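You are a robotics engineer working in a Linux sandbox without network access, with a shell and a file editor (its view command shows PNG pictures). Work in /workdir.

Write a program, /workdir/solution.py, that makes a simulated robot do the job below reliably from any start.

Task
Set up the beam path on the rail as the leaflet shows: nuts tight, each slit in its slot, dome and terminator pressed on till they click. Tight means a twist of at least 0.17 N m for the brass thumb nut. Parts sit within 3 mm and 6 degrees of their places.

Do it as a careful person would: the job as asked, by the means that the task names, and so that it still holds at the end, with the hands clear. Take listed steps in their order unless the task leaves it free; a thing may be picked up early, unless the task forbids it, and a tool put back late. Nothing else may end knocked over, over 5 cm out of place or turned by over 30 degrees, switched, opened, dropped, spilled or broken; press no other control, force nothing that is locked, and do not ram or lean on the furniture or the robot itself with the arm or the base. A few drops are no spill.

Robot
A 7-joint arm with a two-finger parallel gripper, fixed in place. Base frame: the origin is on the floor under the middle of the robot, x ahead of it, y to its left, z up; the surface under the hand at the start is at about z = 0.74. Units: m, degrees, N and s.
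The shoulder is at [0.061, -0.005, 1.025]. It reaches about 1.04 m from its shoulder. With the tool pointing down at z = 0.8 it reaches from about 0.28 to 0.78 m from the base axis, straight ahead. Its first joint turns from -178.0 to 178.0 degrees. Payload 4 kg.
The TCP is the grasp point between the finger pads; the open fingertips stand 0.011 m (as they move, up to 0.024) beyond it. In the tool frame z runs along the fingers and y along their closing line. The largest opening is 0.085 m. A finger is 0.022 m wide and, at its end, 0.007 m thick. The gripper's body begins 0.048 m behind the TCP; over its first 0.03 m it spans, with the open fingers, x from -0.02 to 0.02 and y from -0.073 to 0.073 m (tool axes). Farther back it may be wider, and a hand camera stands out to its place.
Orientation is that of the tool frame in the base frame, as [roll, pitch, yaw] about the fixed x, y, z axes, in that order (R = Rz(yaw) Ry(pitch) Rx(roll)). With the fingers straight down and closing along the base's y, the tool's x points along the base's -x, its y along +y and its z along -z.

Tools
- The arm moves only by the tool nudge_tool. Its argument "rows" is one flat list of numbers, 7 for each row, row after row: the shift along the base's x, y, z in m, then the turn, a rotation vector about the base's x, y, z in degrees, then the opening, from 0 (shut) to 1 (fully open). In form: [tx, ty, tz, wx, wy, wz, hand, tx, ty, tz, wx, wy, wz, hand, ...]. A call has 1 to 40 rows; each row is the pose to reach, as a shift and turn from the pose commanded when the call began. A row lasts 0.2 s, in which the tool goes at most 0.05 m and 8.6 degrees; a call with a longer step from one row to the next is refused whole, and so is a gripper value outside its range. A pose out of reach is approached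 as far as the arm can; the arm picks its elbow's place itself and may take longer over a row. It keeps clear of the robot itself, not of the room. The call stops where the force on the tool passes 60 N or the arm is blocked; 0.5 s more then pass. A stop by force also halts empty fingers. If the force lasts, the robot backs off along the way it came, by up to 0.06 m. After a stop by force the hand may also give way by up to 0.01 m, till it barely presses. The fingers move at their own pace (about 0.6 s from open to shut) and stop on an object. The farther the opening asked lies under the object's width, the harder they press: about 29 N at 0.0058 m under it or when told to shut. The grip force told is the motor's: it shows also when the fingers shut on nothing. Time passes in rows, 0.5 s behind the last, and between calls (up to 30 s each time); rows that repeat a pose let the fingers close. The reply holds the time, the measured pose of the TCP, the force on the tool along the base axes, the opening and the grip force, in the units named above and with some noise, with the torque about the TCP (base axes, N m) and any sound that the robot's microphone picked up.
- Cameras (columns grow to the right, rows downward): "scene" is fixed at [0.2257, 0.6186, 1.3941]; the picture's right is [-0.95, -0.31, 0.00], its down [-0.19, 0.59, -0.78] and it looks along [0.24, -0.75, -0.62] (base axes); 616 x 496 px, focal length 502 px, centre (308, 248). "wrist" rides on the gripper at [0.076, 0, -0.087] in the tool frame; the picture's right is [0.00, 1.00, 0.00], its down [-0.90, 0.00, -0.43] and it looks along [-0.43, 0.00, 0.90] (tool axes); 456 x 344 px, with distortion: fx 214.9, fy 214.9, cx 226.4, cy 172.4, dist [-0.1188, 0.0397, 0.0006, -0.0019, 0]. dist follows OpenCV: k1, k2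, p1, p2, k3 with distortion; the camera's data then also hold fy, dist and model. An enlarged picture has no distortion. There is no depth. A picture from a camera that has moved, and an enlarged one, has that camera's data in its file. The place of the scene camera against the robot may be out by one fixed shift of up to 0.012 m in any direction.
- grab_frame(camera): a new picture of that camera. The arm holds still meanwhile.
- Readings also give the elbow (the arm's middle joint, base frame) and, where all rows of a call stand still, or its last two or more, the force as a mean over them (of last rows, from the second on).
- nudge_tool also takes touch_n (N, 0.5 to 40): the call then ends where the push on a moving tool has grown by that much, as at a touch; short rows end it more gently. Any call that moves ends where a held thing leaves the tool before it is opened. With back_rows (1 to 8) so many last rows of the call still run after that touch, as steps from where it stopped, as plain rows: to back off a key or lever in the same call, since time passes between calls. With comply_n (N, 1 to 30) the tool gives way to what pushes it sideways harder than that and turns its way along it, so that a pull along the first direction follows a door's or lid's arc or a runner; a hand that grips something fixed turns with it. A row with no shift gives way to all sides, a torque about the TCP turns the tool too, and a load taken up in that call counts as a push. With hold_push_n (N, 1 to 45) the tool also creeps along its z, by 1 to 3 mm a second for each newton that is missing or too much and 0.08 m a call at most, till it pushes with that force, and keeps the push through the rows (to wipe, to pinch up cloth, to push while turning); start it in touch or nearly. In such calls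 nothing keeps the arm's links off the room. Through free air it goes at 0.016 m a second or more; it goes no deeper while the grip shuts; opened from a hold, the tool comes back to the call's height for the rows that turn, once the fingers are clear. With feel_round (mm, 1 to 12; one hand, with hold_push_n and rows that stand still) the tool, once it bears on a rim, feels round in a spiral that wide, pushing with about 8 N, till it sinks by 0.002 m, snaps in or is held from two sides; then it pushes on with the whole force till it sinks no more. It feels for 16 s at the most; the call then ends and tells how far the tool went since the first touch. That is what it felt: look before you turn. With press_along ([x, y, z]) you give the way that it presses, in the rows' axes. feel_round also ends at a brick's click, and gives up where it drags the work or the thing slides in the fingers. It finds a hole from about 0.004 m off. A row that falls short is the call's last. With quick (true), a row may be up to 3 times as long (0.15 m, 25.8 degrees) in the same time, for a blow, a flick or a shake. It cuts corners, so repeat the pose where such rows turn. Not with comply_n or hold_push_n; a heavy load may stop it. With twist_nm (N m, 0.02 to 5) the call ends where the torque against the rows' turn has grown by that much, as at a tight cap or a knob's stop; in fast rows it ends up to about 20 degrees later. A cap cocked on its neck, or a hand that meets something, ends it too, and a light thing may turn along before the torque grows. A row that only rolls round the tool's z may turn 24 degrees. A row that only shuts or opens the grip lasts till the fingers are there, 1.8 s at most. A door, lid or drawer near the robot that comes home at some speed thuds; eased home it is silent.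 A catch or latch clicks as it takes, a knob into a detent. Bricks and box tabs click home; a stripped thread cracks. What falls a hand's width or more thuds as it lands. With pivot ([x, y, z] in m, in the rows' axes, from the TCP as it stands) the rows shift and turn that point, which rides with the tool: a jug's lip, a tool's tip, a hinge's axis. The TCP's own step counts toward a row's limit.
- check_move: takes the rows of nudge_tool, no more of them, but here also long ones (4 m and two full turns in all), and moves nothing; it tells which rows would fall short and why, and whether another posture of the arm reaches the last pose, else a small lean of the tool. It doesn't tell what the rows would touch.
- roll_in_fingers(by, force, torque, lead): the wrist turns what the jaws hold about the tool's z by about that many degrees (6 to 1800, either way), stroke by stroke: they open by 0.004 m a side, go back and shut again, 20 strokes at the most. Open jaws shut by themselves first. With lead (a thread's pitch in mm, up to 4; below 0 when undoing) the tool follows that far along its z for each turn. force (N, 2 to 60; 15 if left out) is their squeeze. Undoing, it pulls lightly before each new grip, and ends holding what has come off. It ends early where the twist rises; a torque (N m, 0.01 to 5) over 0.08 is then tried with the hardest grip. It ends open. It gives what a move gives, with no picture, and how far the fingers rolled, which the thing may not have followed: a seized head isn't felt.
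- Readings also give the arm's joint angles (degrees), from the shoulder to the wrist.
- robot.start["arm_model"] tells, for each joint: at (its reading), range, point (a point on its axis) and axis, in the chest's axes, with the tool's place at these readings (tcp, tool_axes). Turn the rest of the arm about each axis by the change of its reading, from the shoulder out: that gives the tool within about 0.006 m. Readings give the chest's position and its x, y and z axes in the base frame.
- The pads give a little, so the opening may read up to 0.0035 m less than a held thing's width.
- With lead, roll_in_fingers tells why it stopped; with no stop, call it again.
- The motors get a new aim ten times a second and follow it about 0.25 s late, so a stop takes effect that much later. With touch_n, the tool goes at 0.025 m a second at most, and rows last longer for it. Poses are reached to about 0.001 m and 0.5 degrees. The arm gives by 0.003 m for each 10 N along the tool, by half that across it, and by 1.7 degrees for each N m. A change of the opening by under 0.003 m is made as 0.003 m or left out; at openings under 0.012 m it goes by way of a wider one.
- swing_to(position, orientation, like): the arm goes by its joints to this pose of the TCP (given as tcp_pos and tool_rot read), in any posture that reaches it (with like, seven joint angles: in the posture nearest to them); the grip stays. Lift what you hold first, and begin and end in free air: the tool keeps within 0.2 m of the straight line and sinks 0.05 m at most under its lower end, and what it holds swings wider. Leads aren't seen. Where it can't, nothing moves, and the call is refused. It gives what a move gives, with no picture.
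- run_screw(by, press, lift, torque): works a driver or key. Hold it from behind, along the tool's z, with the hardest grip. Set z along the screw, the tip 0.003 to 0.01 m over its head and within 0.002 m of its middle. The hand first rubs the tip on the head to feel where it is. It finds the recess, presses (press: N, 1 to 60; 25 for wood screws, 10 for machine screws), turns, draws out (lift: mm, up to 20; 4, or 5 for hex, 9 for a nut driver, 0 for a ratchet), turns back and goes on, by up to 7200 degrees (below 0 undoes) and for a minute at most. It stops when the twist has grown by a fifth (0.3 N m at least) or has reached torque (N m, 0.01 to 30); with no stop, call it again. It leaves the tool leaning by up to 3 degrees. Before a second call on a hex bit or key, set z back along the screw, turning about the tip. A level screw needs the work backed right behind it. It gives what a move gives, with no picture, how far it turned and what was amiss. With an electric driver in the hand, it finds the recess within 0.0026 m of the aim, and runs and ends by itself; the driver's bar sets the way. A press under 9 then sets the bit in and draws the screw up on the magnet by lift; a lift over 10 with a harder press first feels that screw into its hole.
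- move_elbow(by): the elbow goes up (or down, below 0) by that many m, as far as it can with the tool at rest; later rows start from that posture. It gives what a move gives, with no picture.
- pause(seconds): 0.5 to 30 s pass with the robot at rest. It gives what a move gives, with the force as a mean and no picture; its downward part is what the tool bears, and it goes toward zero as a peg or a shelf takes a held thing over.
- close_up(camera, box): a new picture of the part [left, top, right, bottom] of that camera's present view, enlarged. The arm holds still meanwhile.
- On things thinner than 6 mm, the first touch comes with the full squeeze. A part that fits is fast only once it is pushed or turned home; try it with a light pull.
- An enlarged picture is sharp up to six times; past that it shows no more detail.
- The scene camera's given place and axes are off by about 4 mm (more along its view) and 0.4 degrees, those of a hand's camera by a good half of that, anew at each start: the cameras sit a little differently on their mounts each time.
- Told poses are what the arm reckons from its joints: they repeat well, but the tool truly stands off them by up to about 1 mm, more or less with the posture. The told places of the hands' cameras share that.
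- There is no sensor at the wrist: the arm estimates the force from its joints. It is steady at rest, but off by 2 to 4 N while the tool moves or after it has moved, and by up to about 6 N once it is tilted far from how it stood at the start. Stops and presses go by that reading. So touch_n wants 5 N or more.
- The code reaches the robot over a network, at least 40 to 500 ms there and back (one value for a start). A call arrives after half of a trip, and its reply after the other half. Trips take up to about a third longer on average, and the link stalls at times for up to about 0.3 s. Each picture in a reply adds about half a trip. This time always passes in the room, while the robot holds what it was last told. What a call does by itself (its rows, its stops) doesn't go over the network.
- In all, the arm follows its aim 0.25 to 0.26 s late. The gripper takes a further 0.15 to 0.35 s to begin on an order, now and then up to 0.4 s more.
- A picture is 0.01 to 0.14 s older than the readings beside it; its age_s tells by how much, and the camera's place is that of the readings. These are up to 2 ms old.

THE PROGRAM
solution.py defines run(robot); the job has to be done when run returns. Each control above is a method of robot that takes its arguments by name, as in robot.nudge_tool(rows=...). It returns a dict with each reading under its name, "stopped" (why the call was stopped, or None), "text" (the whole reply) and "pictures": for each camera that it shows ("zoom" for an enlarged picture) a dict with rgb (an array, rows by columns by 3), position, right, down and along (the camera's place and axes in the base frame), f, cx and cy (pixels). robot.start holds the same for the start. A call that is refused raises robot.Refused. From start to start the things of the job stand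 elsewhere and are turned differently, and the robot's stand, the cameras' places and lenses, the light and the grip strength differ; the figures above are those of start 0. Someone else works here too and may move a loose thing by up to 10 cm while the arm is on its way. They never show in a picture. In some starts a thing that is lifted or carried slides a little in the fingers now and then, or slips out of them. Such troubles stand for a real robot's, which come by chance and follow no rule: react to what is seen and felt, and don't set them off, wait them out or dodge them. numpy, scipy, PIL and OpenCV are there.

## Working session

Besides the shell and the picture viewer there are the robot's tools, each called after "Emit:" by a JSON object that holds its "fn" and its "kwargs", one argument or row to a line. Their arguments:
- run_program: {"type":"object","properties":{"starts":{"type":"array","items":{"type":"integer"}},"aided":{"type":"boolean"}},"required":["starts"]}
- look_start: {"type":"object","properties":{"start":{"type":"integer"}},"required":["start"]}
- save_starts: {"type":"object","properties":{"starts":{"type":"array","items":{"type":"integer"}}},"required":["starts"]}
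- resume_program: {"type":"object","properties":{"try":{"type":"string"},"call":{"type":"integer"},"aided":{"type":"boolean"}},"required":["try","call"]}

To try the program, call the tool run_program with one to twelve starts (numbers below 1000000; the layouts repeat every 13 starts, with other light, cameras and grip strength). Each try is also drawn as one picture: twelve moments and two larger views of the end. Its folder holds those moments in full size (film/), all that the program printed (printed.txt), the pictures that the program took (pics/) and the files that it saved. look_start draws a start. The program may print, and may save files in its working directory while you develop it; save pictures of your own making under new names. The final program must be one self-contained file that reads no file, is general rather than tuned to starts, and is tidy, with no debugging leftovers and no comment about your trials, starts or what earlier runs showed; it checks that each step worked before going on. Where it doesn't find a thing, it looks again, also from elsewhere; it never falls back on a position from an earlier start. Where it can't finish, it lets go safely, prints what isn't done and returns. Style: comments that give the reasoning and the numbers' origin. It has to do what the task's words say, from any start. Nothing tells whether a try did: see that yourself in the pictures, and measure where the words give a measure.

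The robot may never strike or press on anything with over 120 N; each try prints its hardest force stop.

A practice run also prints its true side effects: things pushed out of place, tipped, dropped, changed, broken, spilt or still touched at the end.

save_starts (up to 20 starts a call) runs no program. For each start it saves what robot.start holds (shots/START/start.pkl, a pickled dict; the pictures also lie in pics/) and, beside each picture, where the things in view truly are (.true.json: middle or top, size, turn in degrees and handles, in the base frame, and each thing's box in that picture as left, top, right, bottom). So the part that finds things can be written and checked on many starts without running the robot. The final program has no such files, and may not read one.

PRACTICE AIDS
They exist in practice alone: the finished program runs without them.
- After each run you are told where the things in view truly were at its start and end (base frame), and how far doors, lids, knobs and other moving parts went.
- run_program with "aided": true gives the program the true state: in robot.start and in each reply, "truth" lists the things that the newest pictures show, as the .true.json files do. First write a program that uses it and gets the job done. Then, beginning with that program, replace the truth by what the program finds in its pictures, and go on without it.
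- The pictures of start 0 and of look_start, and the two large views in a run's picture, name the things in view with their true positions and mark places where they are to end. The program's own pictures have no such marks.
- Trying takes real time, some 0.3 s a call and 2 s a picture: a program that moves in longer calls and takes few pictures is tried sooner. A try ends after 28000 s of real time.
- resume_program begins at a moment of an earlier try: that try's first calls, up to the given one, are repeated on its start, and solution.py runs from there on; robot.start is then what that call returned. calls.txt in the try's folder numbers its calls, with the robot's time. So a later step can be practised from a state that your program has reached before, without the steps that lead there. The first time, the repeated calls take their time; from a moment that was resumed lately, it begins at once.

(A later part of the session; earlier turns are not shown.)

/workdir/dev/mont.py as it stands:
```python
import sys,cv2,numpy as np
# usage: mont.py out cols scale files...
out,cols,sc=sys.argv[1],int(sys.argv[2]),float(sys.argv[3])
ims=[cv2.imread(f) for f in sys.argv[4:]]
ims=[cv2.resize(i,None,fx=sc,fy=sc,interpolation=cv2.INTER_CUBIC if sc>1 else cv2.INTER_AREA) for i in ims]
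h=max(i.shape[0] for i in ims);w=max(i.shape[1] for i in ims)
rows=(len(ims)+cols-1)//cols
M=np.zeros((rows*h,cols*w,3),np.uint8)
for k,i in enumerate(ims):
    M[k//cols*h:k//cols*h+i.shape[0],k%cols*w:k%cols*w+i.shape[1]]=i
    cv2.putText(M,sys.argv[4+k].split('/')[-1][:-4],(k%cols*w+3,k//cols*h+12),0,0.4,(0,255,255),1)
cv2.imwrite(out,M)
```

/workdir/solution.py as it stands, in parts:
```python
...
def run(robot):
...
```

View /workdir/runs/034_start48/film.png

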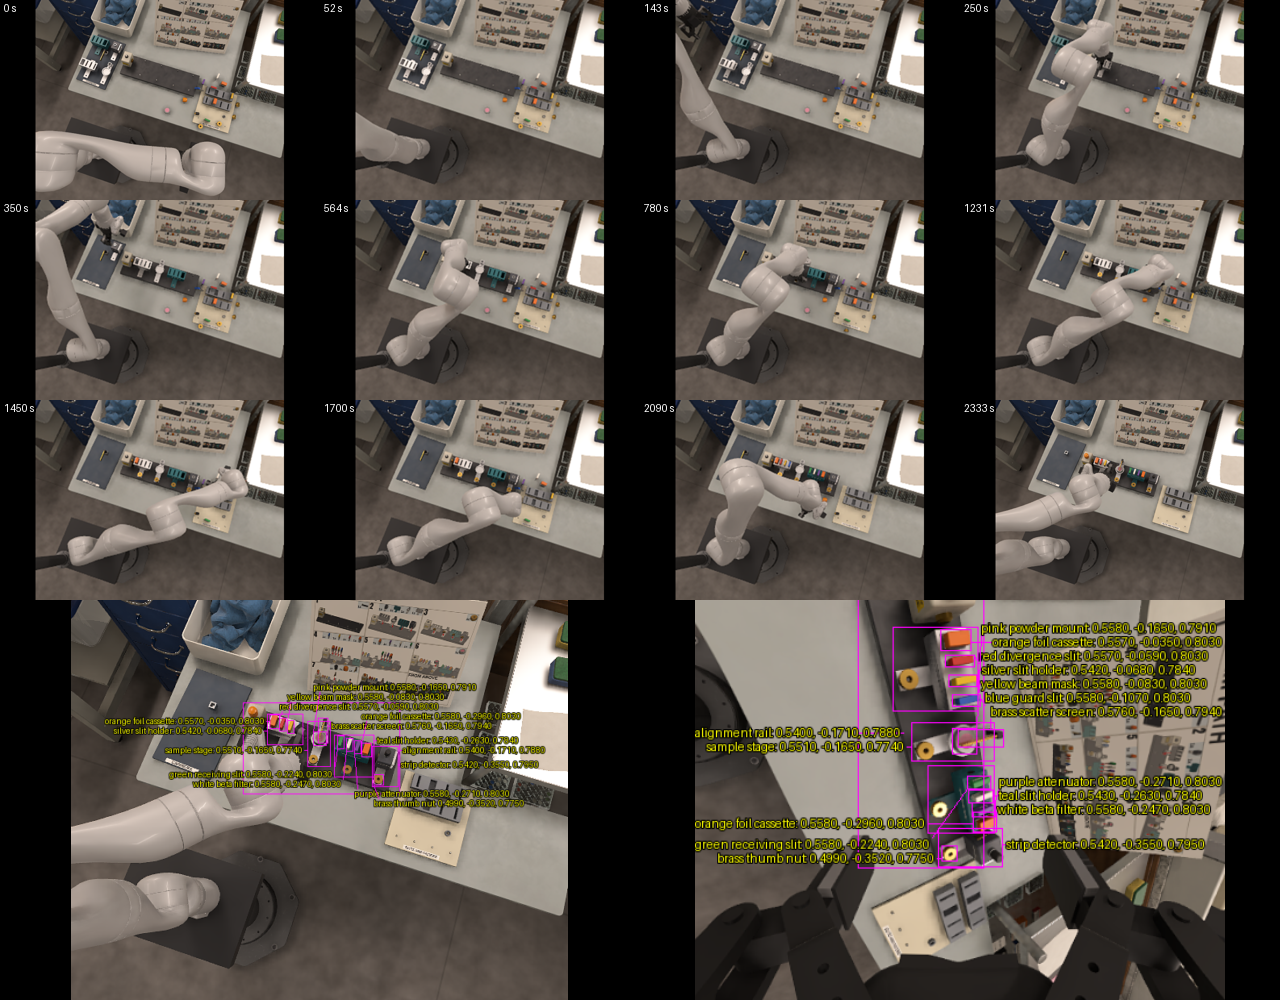

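```bash
cd /workdir && cat > dev/endpics.py <<'E'
# usage: endpics.py out run_dir...   the last four close pictures of each try, one row each
import sys,glob,subprocess
files=[]
for d in sys.argv[2:]:
    z=sorted(glob.glob(d+'/pics/*_zoom.png'),key=lambda f:int(f.split('/')[-1].split('_')[0]))
    files+=z[-4:]
subprocess.run(['python3','/workdir/dev/mont.py',sys.argv[1],'4','0.85']+files)
E
python3 dev/endpics.py /tmp/end034.png runs/034_start46 runs/034_start47 runs/034_start48 runs/034_start49 && ls -la /tmp/end034.png; for s in 46 47 48 49; do cmp solution.py runs/034_start$s/solution.py; grep -c roll_in runs/034_start$s/calls.txt; done
```

```text
-rw-r--r-- 1 agent agent 2491265 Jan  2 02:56 /tmp/end034.png
5
6
5
4
```

View /tmp/end034.png

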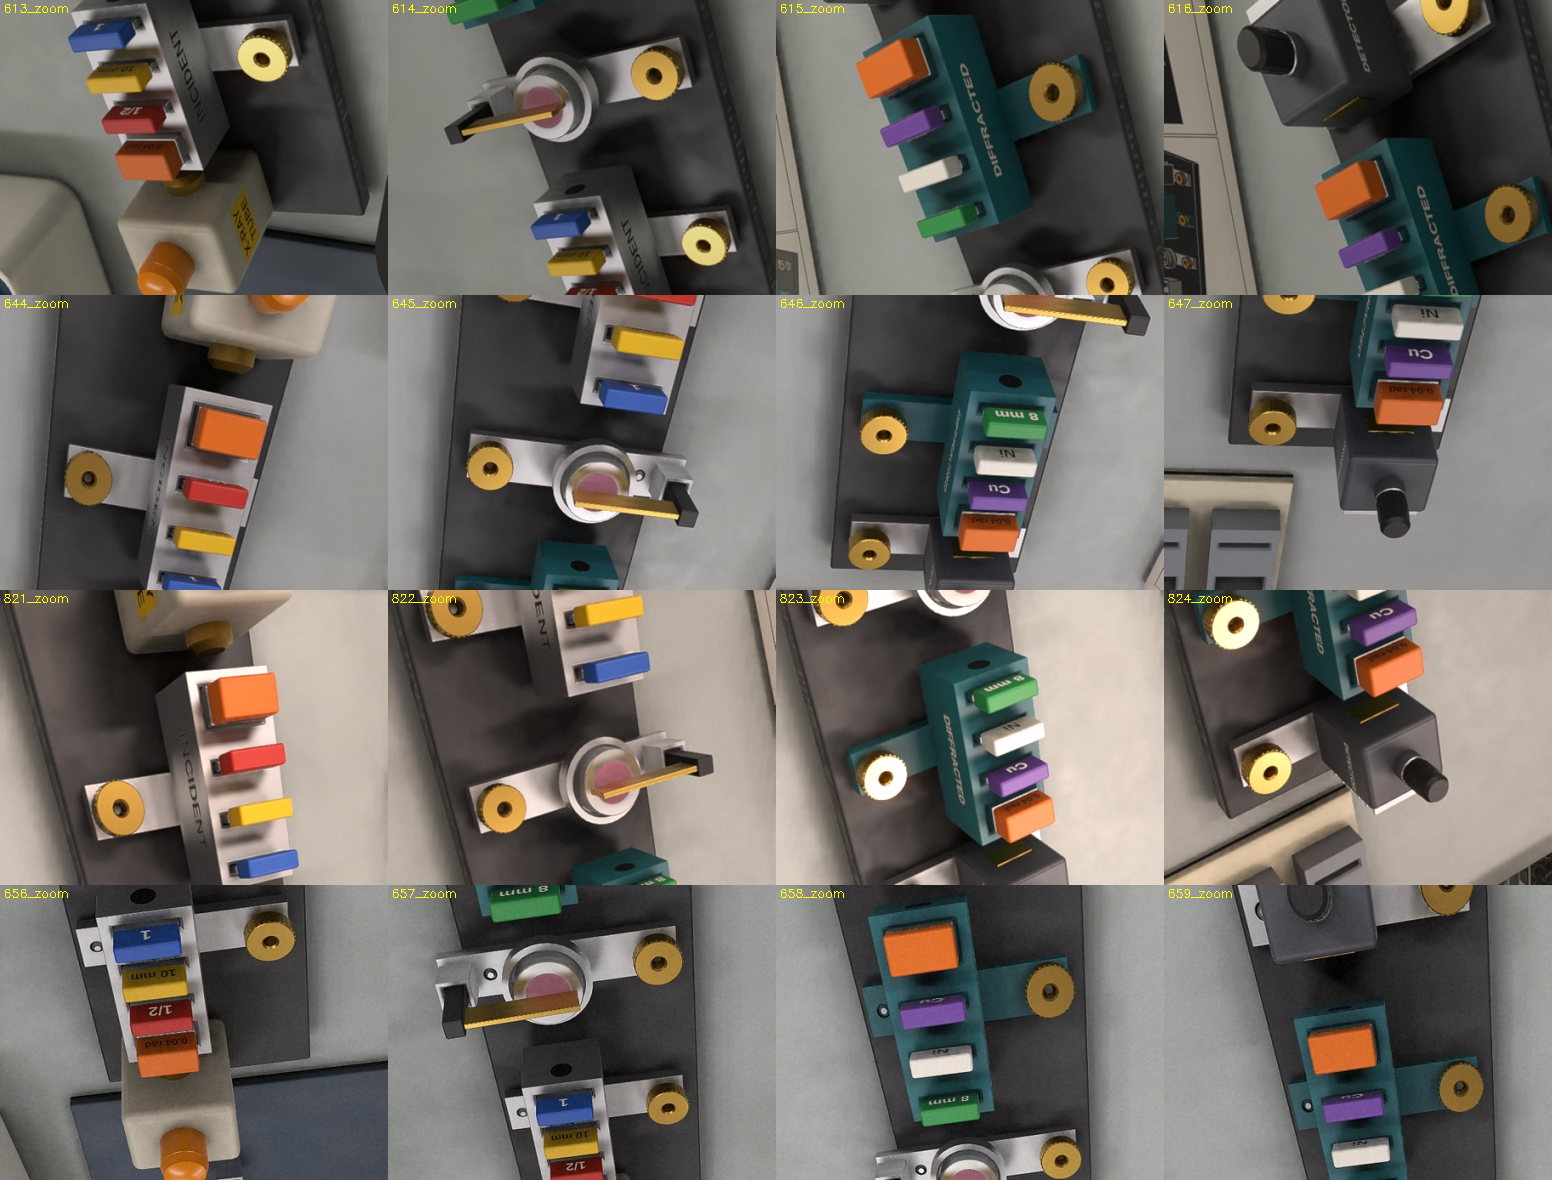

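```bash
cd /workdir && cat > dev/endpics.py <<'E'
# usage: endpics.py out run_dir...   the rail's two ends from the review's three stations, one row a try
import sys,glob,subprocess
files=[]
for d in sys.argv[2:]:
    z=sorted(glob.glob(d+'/pics/*_zoom.png'),key=lambda f:int(f.split('/')[-1].split('_')[0]))
    files+=[z[k] for k in (-12,-8,-4,-3,-9,-1)]
subprocess.run(['python3','/workdir/dev/mont.py',sys.argv[1],'6','0.6']+files)
E
python3 dev/endpics.py /tmp/end034.png runs/034_start46 runs/034_start47 runs/034_start48 runs/034_start49 && echo ok
```

```text
ok
```

Emit:
{"fn": "run_program", "kwargs": {
  "starts": [61,62,63,64]
}}

```text
start 61: the program ran to its end; ended at 1935 s after 610 calls; force stops 0; side effects: none; picture: runs/035_start61/film.png
truly, at the start (base frame, m): alignment rail middle [0.54, -0.17, 0.788], turned -90.0 degrees; silver slit holder middle [0.45, 0.221, 0.772], turned -93.0 degrees; sample stage middle [0.453, 0.118, 0.762], turned -93.0 degrees; teal slit holder middle [0.599, 0.213, 0.772], turned -93.0 degrees; strip detector middle [0.594, 0.109, 0.783], turned -93.0 degrees; brass scatter screen middle [0.539, 0.164, 0.774], turned -93.0 degrees; orange foil cassette middle [0.591, -0.524, 0.763], turned -5.0 degrees; red divergence slit middle [0.555, -0.475, 0.77], turned 0.0 degrees; yellow beam mask middle [0.533, -0.58, 0.774], turned -90.0 degrees; blue guard slit middle [0.521, -0.405, 0.766], turned -180.0 degrees; green receiving slit middle [0.367, -0.488, 0.771], turned -8.0 degrees; white beta filter middle [0.623, -0.482, 0.763], turned -99.0 degrees; purple attenuator middle [0.566, -0.414, 0.763], turned 83.0 degrees; orange foil cassette middle [0.477, -0.5, 0.774], turned -90.0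 degrees; pink powder mount middle [0.359, -0.271, 0.747], turned 127.0 degrees; brass thumb nut middle [0.332, -0.468, 0.749], turned -137.0 degrees
truly, at the end (base frame, m): alignment rail middle [0.54, -0.17, 0.788], turned -90.0 degrees; silver slit holder middle [0.543, -0.067, 0.784], turned -90.0 degrees; sample stage middle [0.552, -0.164, 0.774], turned -90.0 degrees; teal slit holder middle [0.543, -0.262, 0.784], turned -90.0 degrees; strip detector middle [0.543, -0.354, 0.795], turned -90.0 degrees; brass scatter screen middle [0.576, -0.165, 0.794], turned -90.0 degrees; orange foil cassette middle [0.558, -0.296, 0.803], turned -90.0 degrees; red divergence slit middle [0.558, -0.059, 0.803], turned -90.0 degrees; yellow beam mask middle [0.558, -0.082, 0.803], turned -90.0 degrees; blue guard slit middle [0.558, -0.106, 0.803], turned -90.0 degrees; green receiving slit middle [0.558, -0.223, 0.803], turned -90.0 degrees; white beta filter middle [0.558, -0.247, 0.803], turned -90.0 degrees; purple attenuator middle [0.558, -0.271, 0.803], turned 90.0 degrees; orange foil cassette middle [0.558, -0.034, 0.803], turned -90.0 degrees; pink powder mount middle [0.557, -0.164, 0.791], turned -24.0 degrees; brass thumb nut middle [0.499, -0.165, 0.775], turned -1.0 degrees
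Trying again: the nut part slipped out of the fingers.
The beam path is set up.

start 62: the program ran to its end; ended at 1652 s after 591 calls; force stops 0; side effects: none; picture: runs/035_start62/film.png
truly, at the start (base frame, m): alignment rail middle [0.504, -0.112, 0.788], turned -92.0 degrees; silver slit holder middle [0.394, 0.271, 0.772], turned -93.0 degrees; sample stage middle [0.398, 0.168, 0.762], turned -93.0 degrees; teal slit holder middle [0.544, 0.264, 0.772], turned -93.0 degrees; strip detector middle [0.539, 0.16, 0.783], turned -93.0 degrees; brass scatter screen middle [0.484, 0.215, 0.774], turned -93.0 degrees; orange foil cassette middle [0.501, -0.348, 0.763], turned 88.0 degrees; red divergence slit middle [0.536, -0.403, 0.763], turned -84.0 degrees; yellow beam mask middle [0.451, -0.567, 0.771], turned -11.0 degrees; blue guard slit middle [0.577, -0.492, 0.763], turned -68.0 degrees; green receiving slit middle [0.329, -0.328, 0.744], turned 114.0 degrees; white beta filter middle [0.525, -0.488, 0.763], turned 24.0 degrees; purple attenuator middle [0.58, -0.418, 0.763], turned -171.0 degrees; orange foil cassette middle [0.427, -0.45, 0.774], turned -90.0 degrees; pink powder mount middle [0.382, -0.398, 0.755], turned -1.0 degrees; brass thumb nut middle [0.277, -0.487, 0.747], turned 69.0 degrees
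truly, at the end (base frame, m): alignment rail middle [0.504, -0.113, 0.788], turned -92.0 degrees; silver slit holder middle [0.511, -0.01, 0.784], turned -93.0 degrees; sample stage middle [0.516, -0.107, 0.774], turned -92.0 degrees; teal slit holder middle [0.503, -0.204, 0.784], turned -92.0 degrees; strip detector middle [0.499, -0.296, 0.795], turned -92.0 degrees; brass scatter screen middle [0.541, -0.108, 0.794], turned -92.0 degrees; orange foil cassette middle [0.516, -0.238, 0.803], turned 88.0 degrees; red divergence slit middle [0.527, -0.001, 0.803], turned 87.0 degrees; yellow beam mask middle [0.525, -0.025, 0.803], turned 87.0 degrees; blue guard slit middle [0.524, -0.049, 0.803], turned -93.0 degrees; green receiving slit middle [0.52, -0.166, 0.803], turned -92.0 degrees; white beta filter middle [0.518, -0.19, 0.803], turned 87.0 degrees; purple attenuator middle [0.518, -0.213, 0.803], turned 88.0 degrees; orange foil cassette middle [0.527, 0.023, 0.803], turned -93.0 degrees; pink powder mount middle [0.522, -0.108, 0.791], turned 115.0 degrees; brass thumb nut middle [0.46, -0.202, 0.775], turned 57.0 degrees
Trying again: the stage part has shifted.
The beam path is set up.

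start 63: the program ran to its end; ended at 1830 s after 597 calls; force stops 0; side effects: none; picture: runs/035_start63/film.png
truly, at the start (base frame, m): alignment rail middle [0.521, -0.165, 0.788], turned -95.0 degrees; silver slit holder middle [0.399, 0.229, 0.772], turned -90.0 degrees; sample stage middle [0.408, 0.126, 0.762], turned -90.0 degrees; teal slit holder middle [0.549, 0.229, 0.772], turned -90.0 degrees; strip detector middle [0.549, 0.125, 0.783], turned -90.0 degrees; brass scatter screen middle [0.492, 0.177, 0.774], turned -90.0 degrees; orange foil cassette middle [0.557, -0.46, 0.763], turned 146.0 degrees; red divergence slit middle [0.483, -0.54, 0.774], turned -90.0 degrees; yellow beam mask middle [0.455, -0.604, 0.77], turned -152.0 degrees; blue guard slit middle [0.483, -0.46, 0.774], turned -90.0 degrees; green receiving slit middle [0.387, -0.615, 0.771], turned 27.0 degrees; white beta filter middle [0.558, -0.529, 0.763], turned 146.0 degrees; purple attenuator middle [0.428, -0.435, 0.771], turned -88.0 degrees; orange foil cassette middle [0.52, -0.526, 0.763], turned 176.0 degrees; pink powder mount middle [0.391, -0.356, 0.747], turned -95.0 degrees; brass thumb nut middle [0.302, -0.411, 0.749], turned 0.0 degrees
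truly, at the end (base frame, m): alignment rail middle [0.521, -0.166, 0.788], turned -95.0 degrees; silver slit holder middle [0.534, -0.063, 0.784], turned -95.0 degrees; sample stage middle [0.534, -0.161, 0.774], turned -95.0 degrees; teal slit holder middle [0.516, -0.258, 0.784], turned -95.0 degrees; strip detector middle [0.508, -0.349, 0.795], turned -95.0 degrees; brass scatter screen middle [0.558, -0.163, 0.794], turned -95.0 degrees; orange foil cassette middle [0.552, -0.031, 0.803], turned -94.0 degrees; red divergence slit middle [0.55, -0.056, 0.803], turned -95.0 degrees; yellow beam mask middle [0.548, -0.079, 0.803], turned -95.0 degrees; blue guard slit middle [0.546, -0.103, 0.803], turned -96.0 degrees; green receiving slit middle [0.535, -0.22, 0.803], turned -96.0 degrees; white beta filter middle [0.532, -0.244, 0.803], turned 85.0 degrees; purple attenuator middle [0.531, -0.267, 0.803], turned -95.0 degrees; orange foil cassette middle [0.528, -0.292, 0.803], turned 84.0 degrees; pink powder mount middle [0.54, -0.162, 0.791], turned -96.0 degrees; brass thumb nut middle [0.465, -0.342, 0.775], turned -30.0 degrees
Trying again: the rail is not where it was.
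The beam path is set up.

start 64: the program ran to its end; ended at 1689 s after 621 calls; force stops 0; side effects: none; picture: runs/035_start64/film.png
truly, at the start (base frame, m): alignment rail middle [0.429, -0.159, 0.788], turned -86.0 degrees; silver slit holder middle [0.338, 0.215, 0.772], turned -91.0 degrees; sample stage middle [0.345, 0.112, 0.762], turned -91.0 degrees; teal slit holder middle [0.488, 0.213, 0.772], turned -91.0 degrees; strip detector middle [0.486, 0.109, 0.783], turned -91.0 degrees; brass scatter screen middle [0.43, 0.162, 0.774], turned -91.0 degrees; orange foil cassette middle [0.497, -0.484, 0.748], turned 173.0 degrees; red divergence slit middle [0.509, -0.43, 0.744], turned -45.0 degrees; yellow beam mask middle [0.336, -0.616, 0.771], turned 12.0 degrees; blue guard slit middle [0.521, -0.551, 0.763], turned 63.0 degrees; green receiving slit middle [0.402, -0.614, 0.771], turned -37.0 degrees; white beta filter middle [0.405, -0.521, 0.771], turned 174.0 degrees; purple attenuator middle [0.537, -0.488, 0.744], turned -91.0 degrees; orange foil cassette middle [0.483, -0.457, 0.763], turned -80.0 degrees; pink powder mount middle [0.324, -0.444, 0.755], turned 15.0 degrees; brass thumb nut middle [0.271, -0.445, 0.755], turned 90.0 degrees
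truly, at the end (base frame, m): alignment rail middle [0.429, -0.159, 0.788], turned -86.0 degrees; silver slit holder middle [0.425, -0.056, 0.784], turned -86.0 degrees; sample stage middle [0.44, -0.152, 0.774], turned -86.0 degrees; teal slit holder middle [0.438, -0.25, 0.784], turned -86.0 degrees; strip detector middle [0.444, -0.342, 0.795], turned -86.0 degrees; brass scatter screen middle [0.464, -0.151, 0.794], turned -86.0 degrees; orange foil cassette middle [0.455, -0.282, 0.803], turned 94.0 degrees; red divergence slit middle [0.44, -0.047, 0.803], turned -86.0 degrees; yellow beam mask middle [0.441, -0.071, 0.803], turned -86.0 degrees; blue guard slit middle [0.442, -0.094, 0.803], turned 94.0 degrees; green receiving slit middle [0.45, -0.21, 0.803], turned -86.0 degrees; white beta filter middle [0.452, -0.234, 0.803], turned 93.0 degrees; purple attenuator middle [0.453, -0.257, 0.803], turned -87.0 degrees; orange foil cassette middle [0.437, -0.022, 0.803], turned -85.0 degrees; pink powder mount middle [0.446, -0.153, 0.791], turned 81.0 degrees; brass thumb nut middle [0.381, -0.06, 0.775], turned -105.0 degrees
Trying again: the red part slipped out of the fingers.
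Trying again: there is no way to take the red part.
The beam path is set up.
```

```bash
cd /workdir && python3 dev/endpics.py /tmp/end035.png runs/035_start61 runs/035_start62 runs/035_start63 runs/035_start64 && python3 - <<'E'
import cv2,numpy as np
cv2.imwrite('/tmp/end3435.png',np.vstack([cv2.imread('/tmp/end034.png'),cv2.imread('/tmp/end035.png')]))
E
ls -la /tmp/end3435.png
```

```text
-rw-r--r-- 1 agent agent 3958270 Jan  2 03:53 /tmp/end3435.png
```

View /tmp/end3435.png

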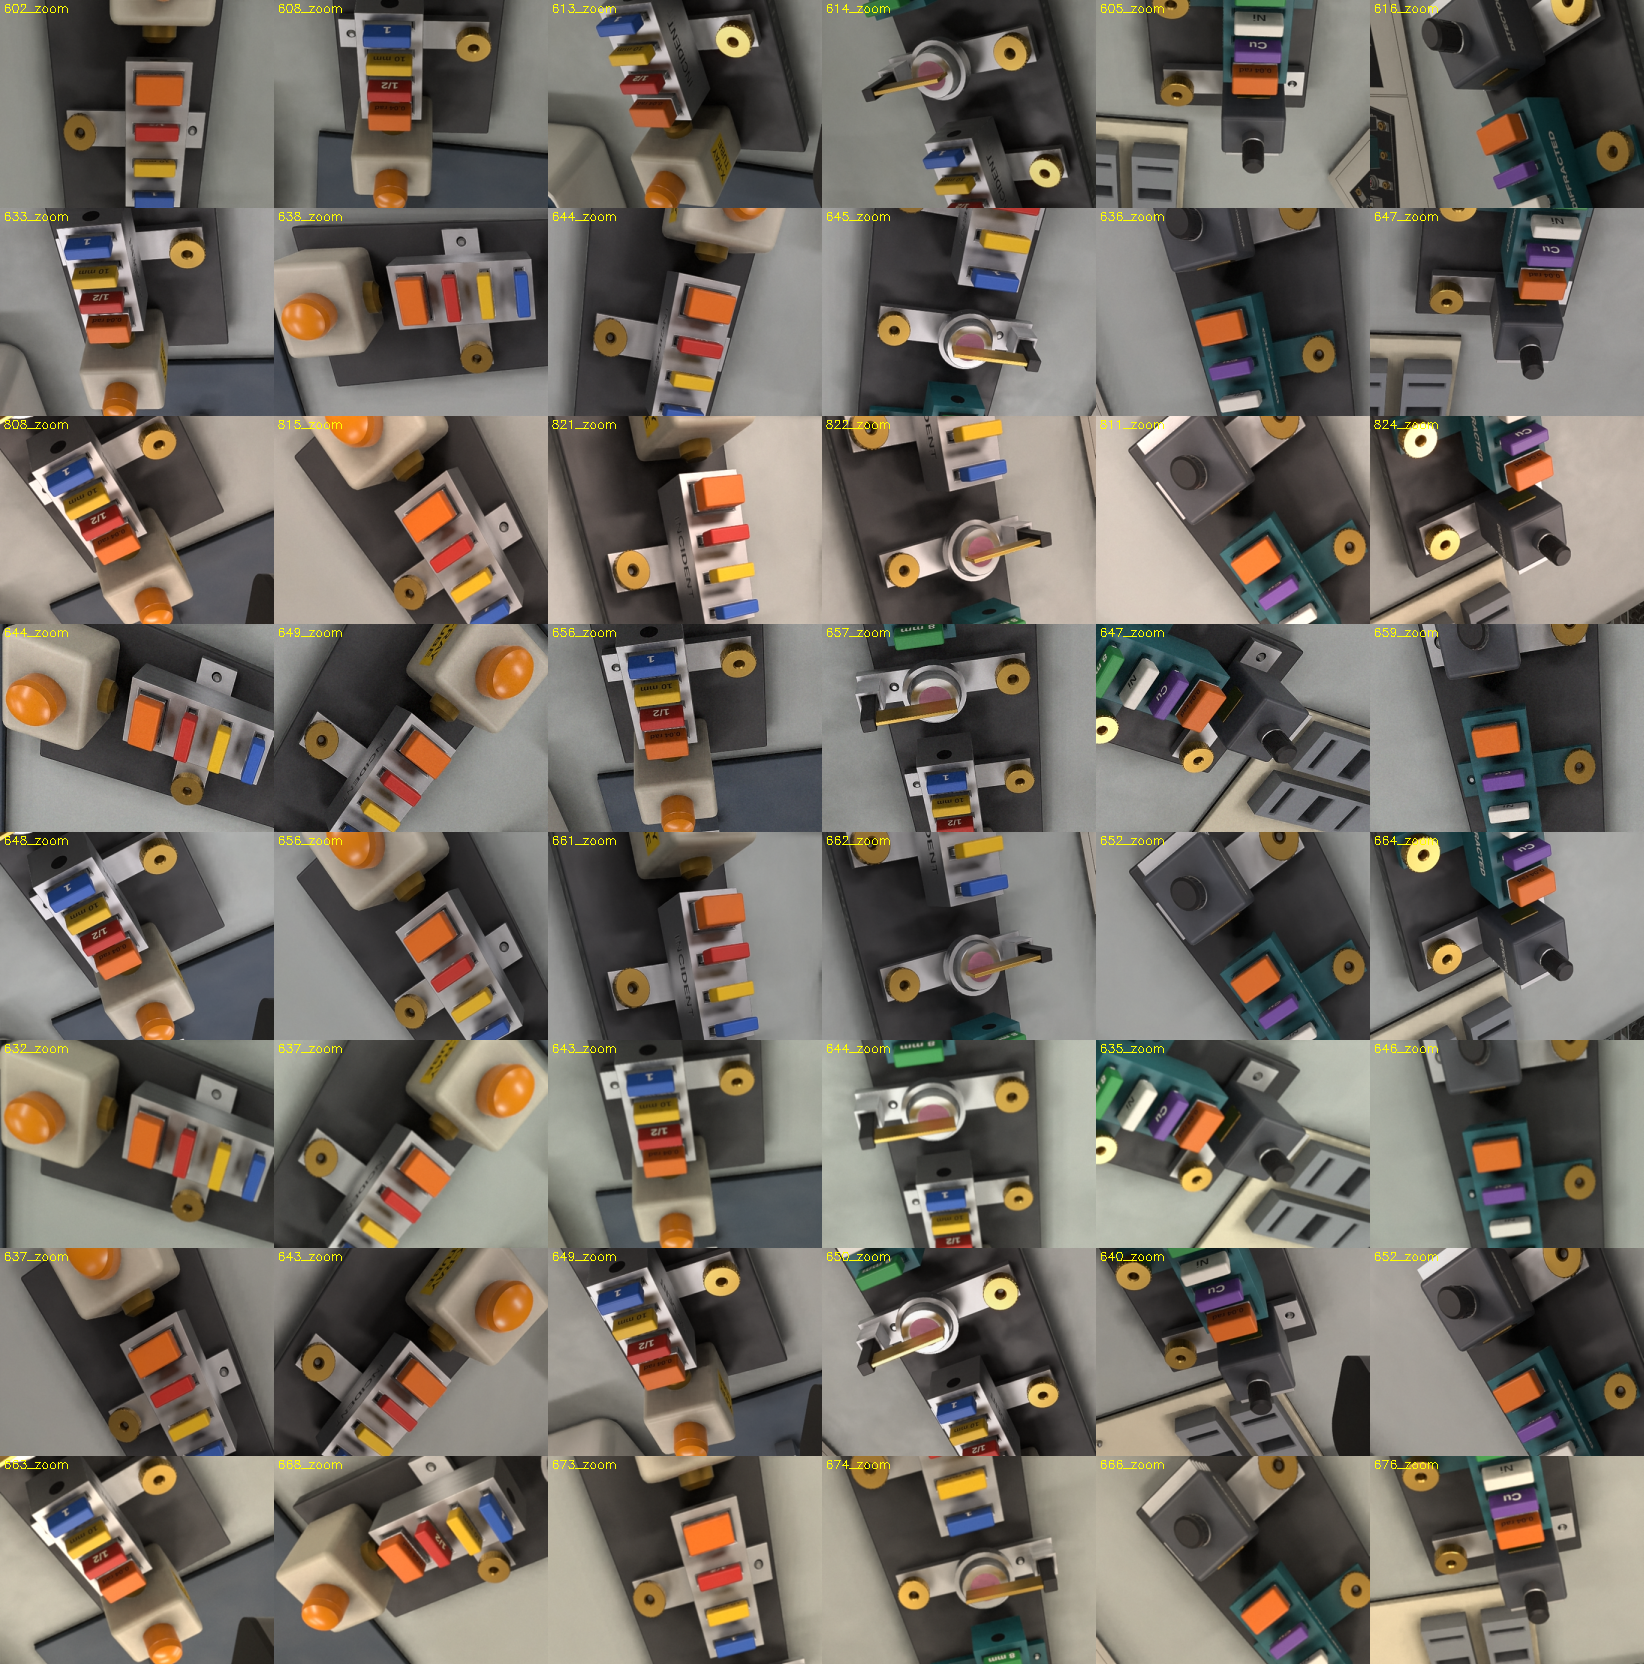

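Emit:
{"fn": "run_program", "kwargs": {
  "starts": [65,66,67,68]
}}

```text
start 65: the program ran to its end; ended at 1669 s after 576 calls; force stops 0; side effects: none; picture: runs/036_start65/film.png
truly, at the start (base frame, m): alignment rail middle [0.577, -0.126, 0.788], turned -94.0 degrees; silver slit holder middle [0.43, 0.26, 0.772], turned -90.0 degrees; sample stage middle [0.439, 0.157, 0.762], turned -90.0 degrees; teal slit holder middle [0.58, 0.26, 0.772], turned -90.0 degrees; strip detector middle [0.58, 0.156, 0.783], turned -90.0 degrees; brass scatter screen middle [0.523, 0.208, 0.774], turned -90.0 degrees; orange foil cassette middle [0.573, -0.379, 0.763], turned 19.0 degrees; red divergence slit middle [0.59, -0.487, 0.755], turned -125.0 degrees; yellow beam mask middle [0.502, -0.559, 0.771], turned -111.0 degrees; blue guard slit middle [0.651, -0.422, 0.763], turned -134.0 degrees; green receiving slit middle [0.549, -0.564, 0.771], turned -172.0 degrees; white beta filter middle [0.609, -0.435, 0.763], turned 134.0 degrees; purple attenuator middle [0.477, -0.49, 0.774], turned -90.0 degrees; orange foil cassette middle [0.477, -0.45, 0.774], turned -90.0 degrees; pink powder mount middle [0.441, -0.355, 0.751], turned -71.0 degrees; brass thumb nut middle [0.331, -0.424, 0.749], turned -72.0 degrees
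truly, at the end (base frame, m): alignment rail middle [0.578, -0.126, 0.788], turned -94.0 degrees; silver slit holder middle [0.587, -0.023, 0.784], turned -94.0 degrees; sample stage middle [0.59, -0.121, 0.774], turned -93.0 degrees; teal slit holder middle [0.575, -0.217, 0.784], turned -94.0 degrees; strip detector middle [0.569, -0.31, 0.795], turned -93.0 degrees; brass scatter screen middle [0.615, -0.122, 0.794], turned -93.0 degrees; orange foil cassette middle [0.588, -0.251, 0.803], turned 86.0 degrees; red divergence slit middle [0.603, -0.016, 0.803], turned -94.0 degrees; yellow beam mask middle [0.602, -0.039, 0.803], turned -94.0 degrees; blue guard slit middle [0.6, -0.063, 0.803], turned -94.0 degrees; green receiving slit middle [0.593, -0.179, 0.803], turned 87.0 degrees; white beta filter middle [0.591, -0.202, 0.803], turned 86.0 degrees; purple attenuator middle [0.589, -0.226, 0.803], turned -94.0 degrees; orange foil cassette middle [0.605, 0.009, 0.803], turned -95.0 degrees; pink powder mount middle [0.596, -0.121, 0.791], turned 8.0 degrees; brass thumb nut middle [0.526, -0.303, 0.775], turned 28.0 degrees
Trying again: the powder part is not as it was.
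The beam path is set up.

start 66: the program ran to its end; ended at 1695 s after 604 calls; force stops 0; side effects: none; picture: runs/036_start66/film.png
truly, at the start (base frame, m): alignment rail middle [0.457, 0.513, 0.788], turned -41.0 degrees; silver slit holder middle [0.085, 0.665, 0.772], turned -45.0 degrees; sample stage middle [0.164, 0.598, 0.762], turned -45.0 degrees; teal slit holder middle [0.187, 0.811, 0.772], turned -143.0 degrees; strip detector middle [0.264, 0.697, 0.783], turned -45.0 degrees; brass scatter screen middle [0.187, 0.694, 0.774], turned -45.0 degrees; orange foil cassette middle [0.675, 0.306, 0.748], turned 107.0 degrees; red divergence slit middle [0.743, 0.264, 0.763], turned -10.0 degrees; yellow beam mask middle [0.655, 0.117, 0.771], turned -157.0 degrees; blue guard slit middle [0.564, 0.245, 0.771], turned -154.0 degrees; green receiving slit middle [0.748, 0.113, 0.744], turned 70.0 degrees; white beta filter middle [0.702, 0.231, 0.76], turned 45.0 degrees; purple attenuator middle [0.648, 0.168, 0.774], turned -45.0 degrees; orange foil cassette middle [0.707, 0.299, 0.763], turned -42.0 degrees; pink powder mount middle [0.486, 0.253, 0.747], turned -72.0 degrees; brass thumb nut middle [0.481, 0.182, 0.749], turned 78.0 degrees
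truly, at the end (base frame, m): alignment rail middle [0.457, 0.513, 0.788], turned -41.0 degrees; silver slit holder middle [0.382, 0.583, 0.784], turned -41.0 degrees; sample stage middle [0.46, 0.526, 0.774], turned -41.0 degrees; teal slit holder middle [0.528, 0.455, 0.784], turned -41.0 degrees; strip detector middle [0.598, 0.394, 0.795], turned -41.0 degrees; brass scatter screen middle [0.477, 0.544, 0.794], turned -41.0 degrees; orange foil cassette middle [0.563, 0.444, 0.803], turned -41.0 degrees; red divergence slit middle [0.385, 0.6, 0.803], turned 139.0 degrees; yellow beam mask middle [0.403, 0.585, 0.803], turned -41.0 degrees; blue guard slit middle [0.421, 0.569, 0.803], turned -41.0 degrees; green receiving slit middle [0.508, 0.493, 0.803], turned 139.0 degrees; white beta filter middle [0.526, 0.477, 0.803], turned -42.0 degrees; purple attenuator middle [0.544, 0.461, 0.803], turned -42.0 degrees; orange foil cassette middle [0.366, 0.616, 0.803], turned -41.0 degrees; pink powder mount middle [0.464, 0.53, 0.791], turned 68.0 degrees; brass thumb nut middle [0.499, 0.422, 0.775], turned -24.0 degrees
The beam path is set up.

start 67: the program ran to its end; ended at 1593 s after 549 calls; force stops 0; side effects: none; picture: runs/036_start67/film.png
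truly, at the start (base frame, m): alignment rail middle [0.504, -0.11, 0.788], turned -92.0 degrees; silver slit holder middle [0.382, 0.267, 0.772], turned -86.0 degrees; sample stage middle [0.399, 0.165, 0.762], turned -86.0 degrees; teal slit holder middle [0.532, 0.279, 0.772], turned -86.0 degrees; strip detector middle [0.539, 0.175, 0.783], turned -86.0 degrees; brass scatter screen middle [0.479, 0.222, 0.774], turned -86.0 degrees; orange foil cassette middle [0.603, -0.416, 0.763], turned -80.0 degrees; red divergence slit middle [0.562, -0.469, 0.763], turned 86.0 degrees; yellow beam mask middle [0.283, -0.357, 0.763], turned 117.0 degrees; blue guard slit middle [0.504, -0.374, 0.771], turned 35.0 degrees; green receiving slit middle [0.383, -0.565, 0.771], turned -66.0 degrees; white beta filter middle [0.549, -0.496, 0.763], turned 78.0 degrees; purple attenuator middle [0.538, -0.432, 0.763], turned 161.0 degrees; orange foil cassette middle [0.427, -0.45, 0.774], turned -90.0 degrees; pink powder mount middle [0.376, -0.387, 0.755], turned 165.0 degrees; brass thumb nut middle [0.293, -0.394, 0.755], turned -85.0 degrees
truly, at the end (base frame, m): alignment rail middle [0.504, -0.11, 0.788], turned -92.0 degrees; silver slit holder middle [0.51, -0.007, 0.784], turned -92.0 degrees; sample stage middle [0.516, -0.105, 0.774], turned -92.0 degrees; teal slit holder middle [0.504, -0.201, 0.784], turned -92.0 degrees; strip detector middle [0.501, -0.294, 0.795], turned -92.0 degrees; brass scatter screen middle [0.541, -0.106, 0.794], turned -92.0 degrees; orange foil cassette middle [0.527, 0.025, 0.803], turned -91.0 degrees; red divergence slit middle [0.526, 0.0, 0.803], turned 88.0 degrees; yellow beam mask middle [0.525, -0.023, 0.803],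 turned -92.0 degrees; blue guard slit middle [0.525, -0.046, 0.803], turned -93.0 degrees; green receiving slit middle [0.52, -0.163, 0.803], turned -92.0 degrees; white beta filter middle [0.52, -0.187, 0.803], turned 88.0 degrees; purple attenuator middle [0.519, -0.21, 0.803], turned 88.0 degrees; orange foil cassette middle [0.518, -0.235, 0.803], turned -92.0 degrees; pink powder mount middle [0.523, -0.105, 0.791], turned 106.0 degrees; brass thumb nut middle [0.467, -0.006, 0.775], turned 39.0 degrees
Trying again: the fingers met something on their way to the white part.
The beam path is set up.

start 68: the program ran to its end; ended at 1807 s after 687 calls; force stops 0; side effects: none; picture: runs/036_start68/film.png
truly, at the start (base frame, m): alignment rail middle [0.56, -0.165, 0.788], turned -88.0 degrees; silver slit holder middle [0.445, 0.219, 0.772], turned -93.0 degrees; sample stage middle [0.448, 0.116, 0.762], turned -93.0 degrees; teal slit holder middle [0.595, 0.21, 0.772], turned -93.0 degrees; strip detector middle [0.588, 0.106, 0.783], turned -93.0 degrees; brass scatter screen middle [0.534, 0.162, 0.774], turned -93.0 degrees; orange foil cassette middle [0.533, -0.5, 0.774], turned -90.0 degrees; red divergence slit middle [0.641, -0.467, 0.763], turned -22.0 degrees; yellow beam mask middle [0.326, -0.503, 0.763], turned -170.0 degrees; blue guard slit middle [0.625, -0.519, 0.763], turned -164.0 degrees; green receiving slit middle [0.37, -0.407, 0.763], turned -71.0 degrees; white beta filter middle [0.526, -0.401, 0.758], turned 92.0 degrees; purple attenuator middle [0.477, -0.54, 0.774], turned -90.0 degrees; orange foil cassette middle [0.588, -0.507, 0.763], turned -102.0 degrees; pink powder mount middle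 [0.45, -0.363, 0.747], turned -122.0 degrees; brass thumb nut middle [0.371, -0.445, 0.755], turned 90.0 degrees
truly, at the end (base frame, m): alignment rail middle [0.56, -0.165, 0.788], turned -88.0 degrees; silver slit holder middle [0.559, -0.063, 0.784], turned -88.0 degrees; sample stage middle [0.572, -0.159, 0.774], turned -88.0 degrees; teal slit holder middle [0.567, -0.256, 0.784], turned -88.0 degrees; strip detector middle [0.57, -0.348, 0.795], turned -88.0 degrees; brass scatter screen middle [0.597, -0.159, 0.794], turned -88.0 degrees; orange foil cassette middle [0.573, -0.029, 0.803], turned -88.0 degrees; red divergence slit middle [0.574, -0.054, 0.803], turned -88.0 degrees; yellow beam mask middle [0.575, -0.077, 0.803], turned 92.0 degrees; blue guard slit middle [0.576, -0.101, 0.803], turned -88.0 degrees; green receiving slit middle [0.581, -0.217, 0.803], turned -88.0 degrees; white beta filter middle [0.581, -0.241, 0.803], turned 92.0 degrees; purple attenuator middle [0.583, -0.265, 0.803], turned -88.0 degrees; orange foil cassette middle [0.584, -0.289, 0.803], turned -88.0 degrees; pink powder mount middle [0.578, -0.16, 0.791], turned -55.0 degrees; brass thumb nut middle [0.52, -0.161, 0.775], turned 74.0 degrees
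Trying again: the nut part slipped out of the fingers.
Trying again: the nut part slipped out of the fingers.
Trying again: the white part has shifted.
Trying again: the white part slipped out of the fingers.
Trying again: the fingers did not close properly on the white part.
The beam path is set up.
```

```bash
cd /workdir && python3 dev/endpics.py /tmp/end036.png runs/036_start65 runs/036_start66 runs/036_start67 runs/036_start68; for d in runs/0{19,20,26,31,33}_start*; do echo "$d: $(grep -h 'pressed' $d/log.txt | sed -E 's/^\[[^]]*\] +pressed //; s/\[[^]]*\]//; s/ 0\.8[0-9]*//' | tr '\n' '|' | cut -c1-150)"; done
```

```text
runs/019_start52: 16  |24 snap |16  |24 snap |
runs/019_start54: 16  |24 snap |16  |24 snap |
runs/019_start59: 
runs/020_start53: 16 snap |16  |24  |on top 30  snap None|
runs/020_start55: 16  |24  |on top 30  snap None|16  |24 snap |
runs/020_start56: 
runs/020_start57: 16 snap |16  |24 snap |
runs/026_start32: 
runs/026_start33: 16  |24 snap |16 snap |
runs/026_start34: 16  |24 snap |16  |24  |on top 30  snap None|
runs/026_start69: 16 snap |16 snap |
runs/031_start35: 16 snap|16 |24 snap|
runs/031_start36: 16 |24 snap|16 snap|
runs/031_start37: 
runs/031_start38: 16 |24 |on top 30  snap None|16 |24 |on top 30  snap None|
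runs/033_start50: 16 snap|16 snap|
runs/033_start51: 16 |24 snap|16 |24 snap|
runs/033_start58: 16 |24 snap|
runs/033_start60: 16 snap|16 |24 snap|
```

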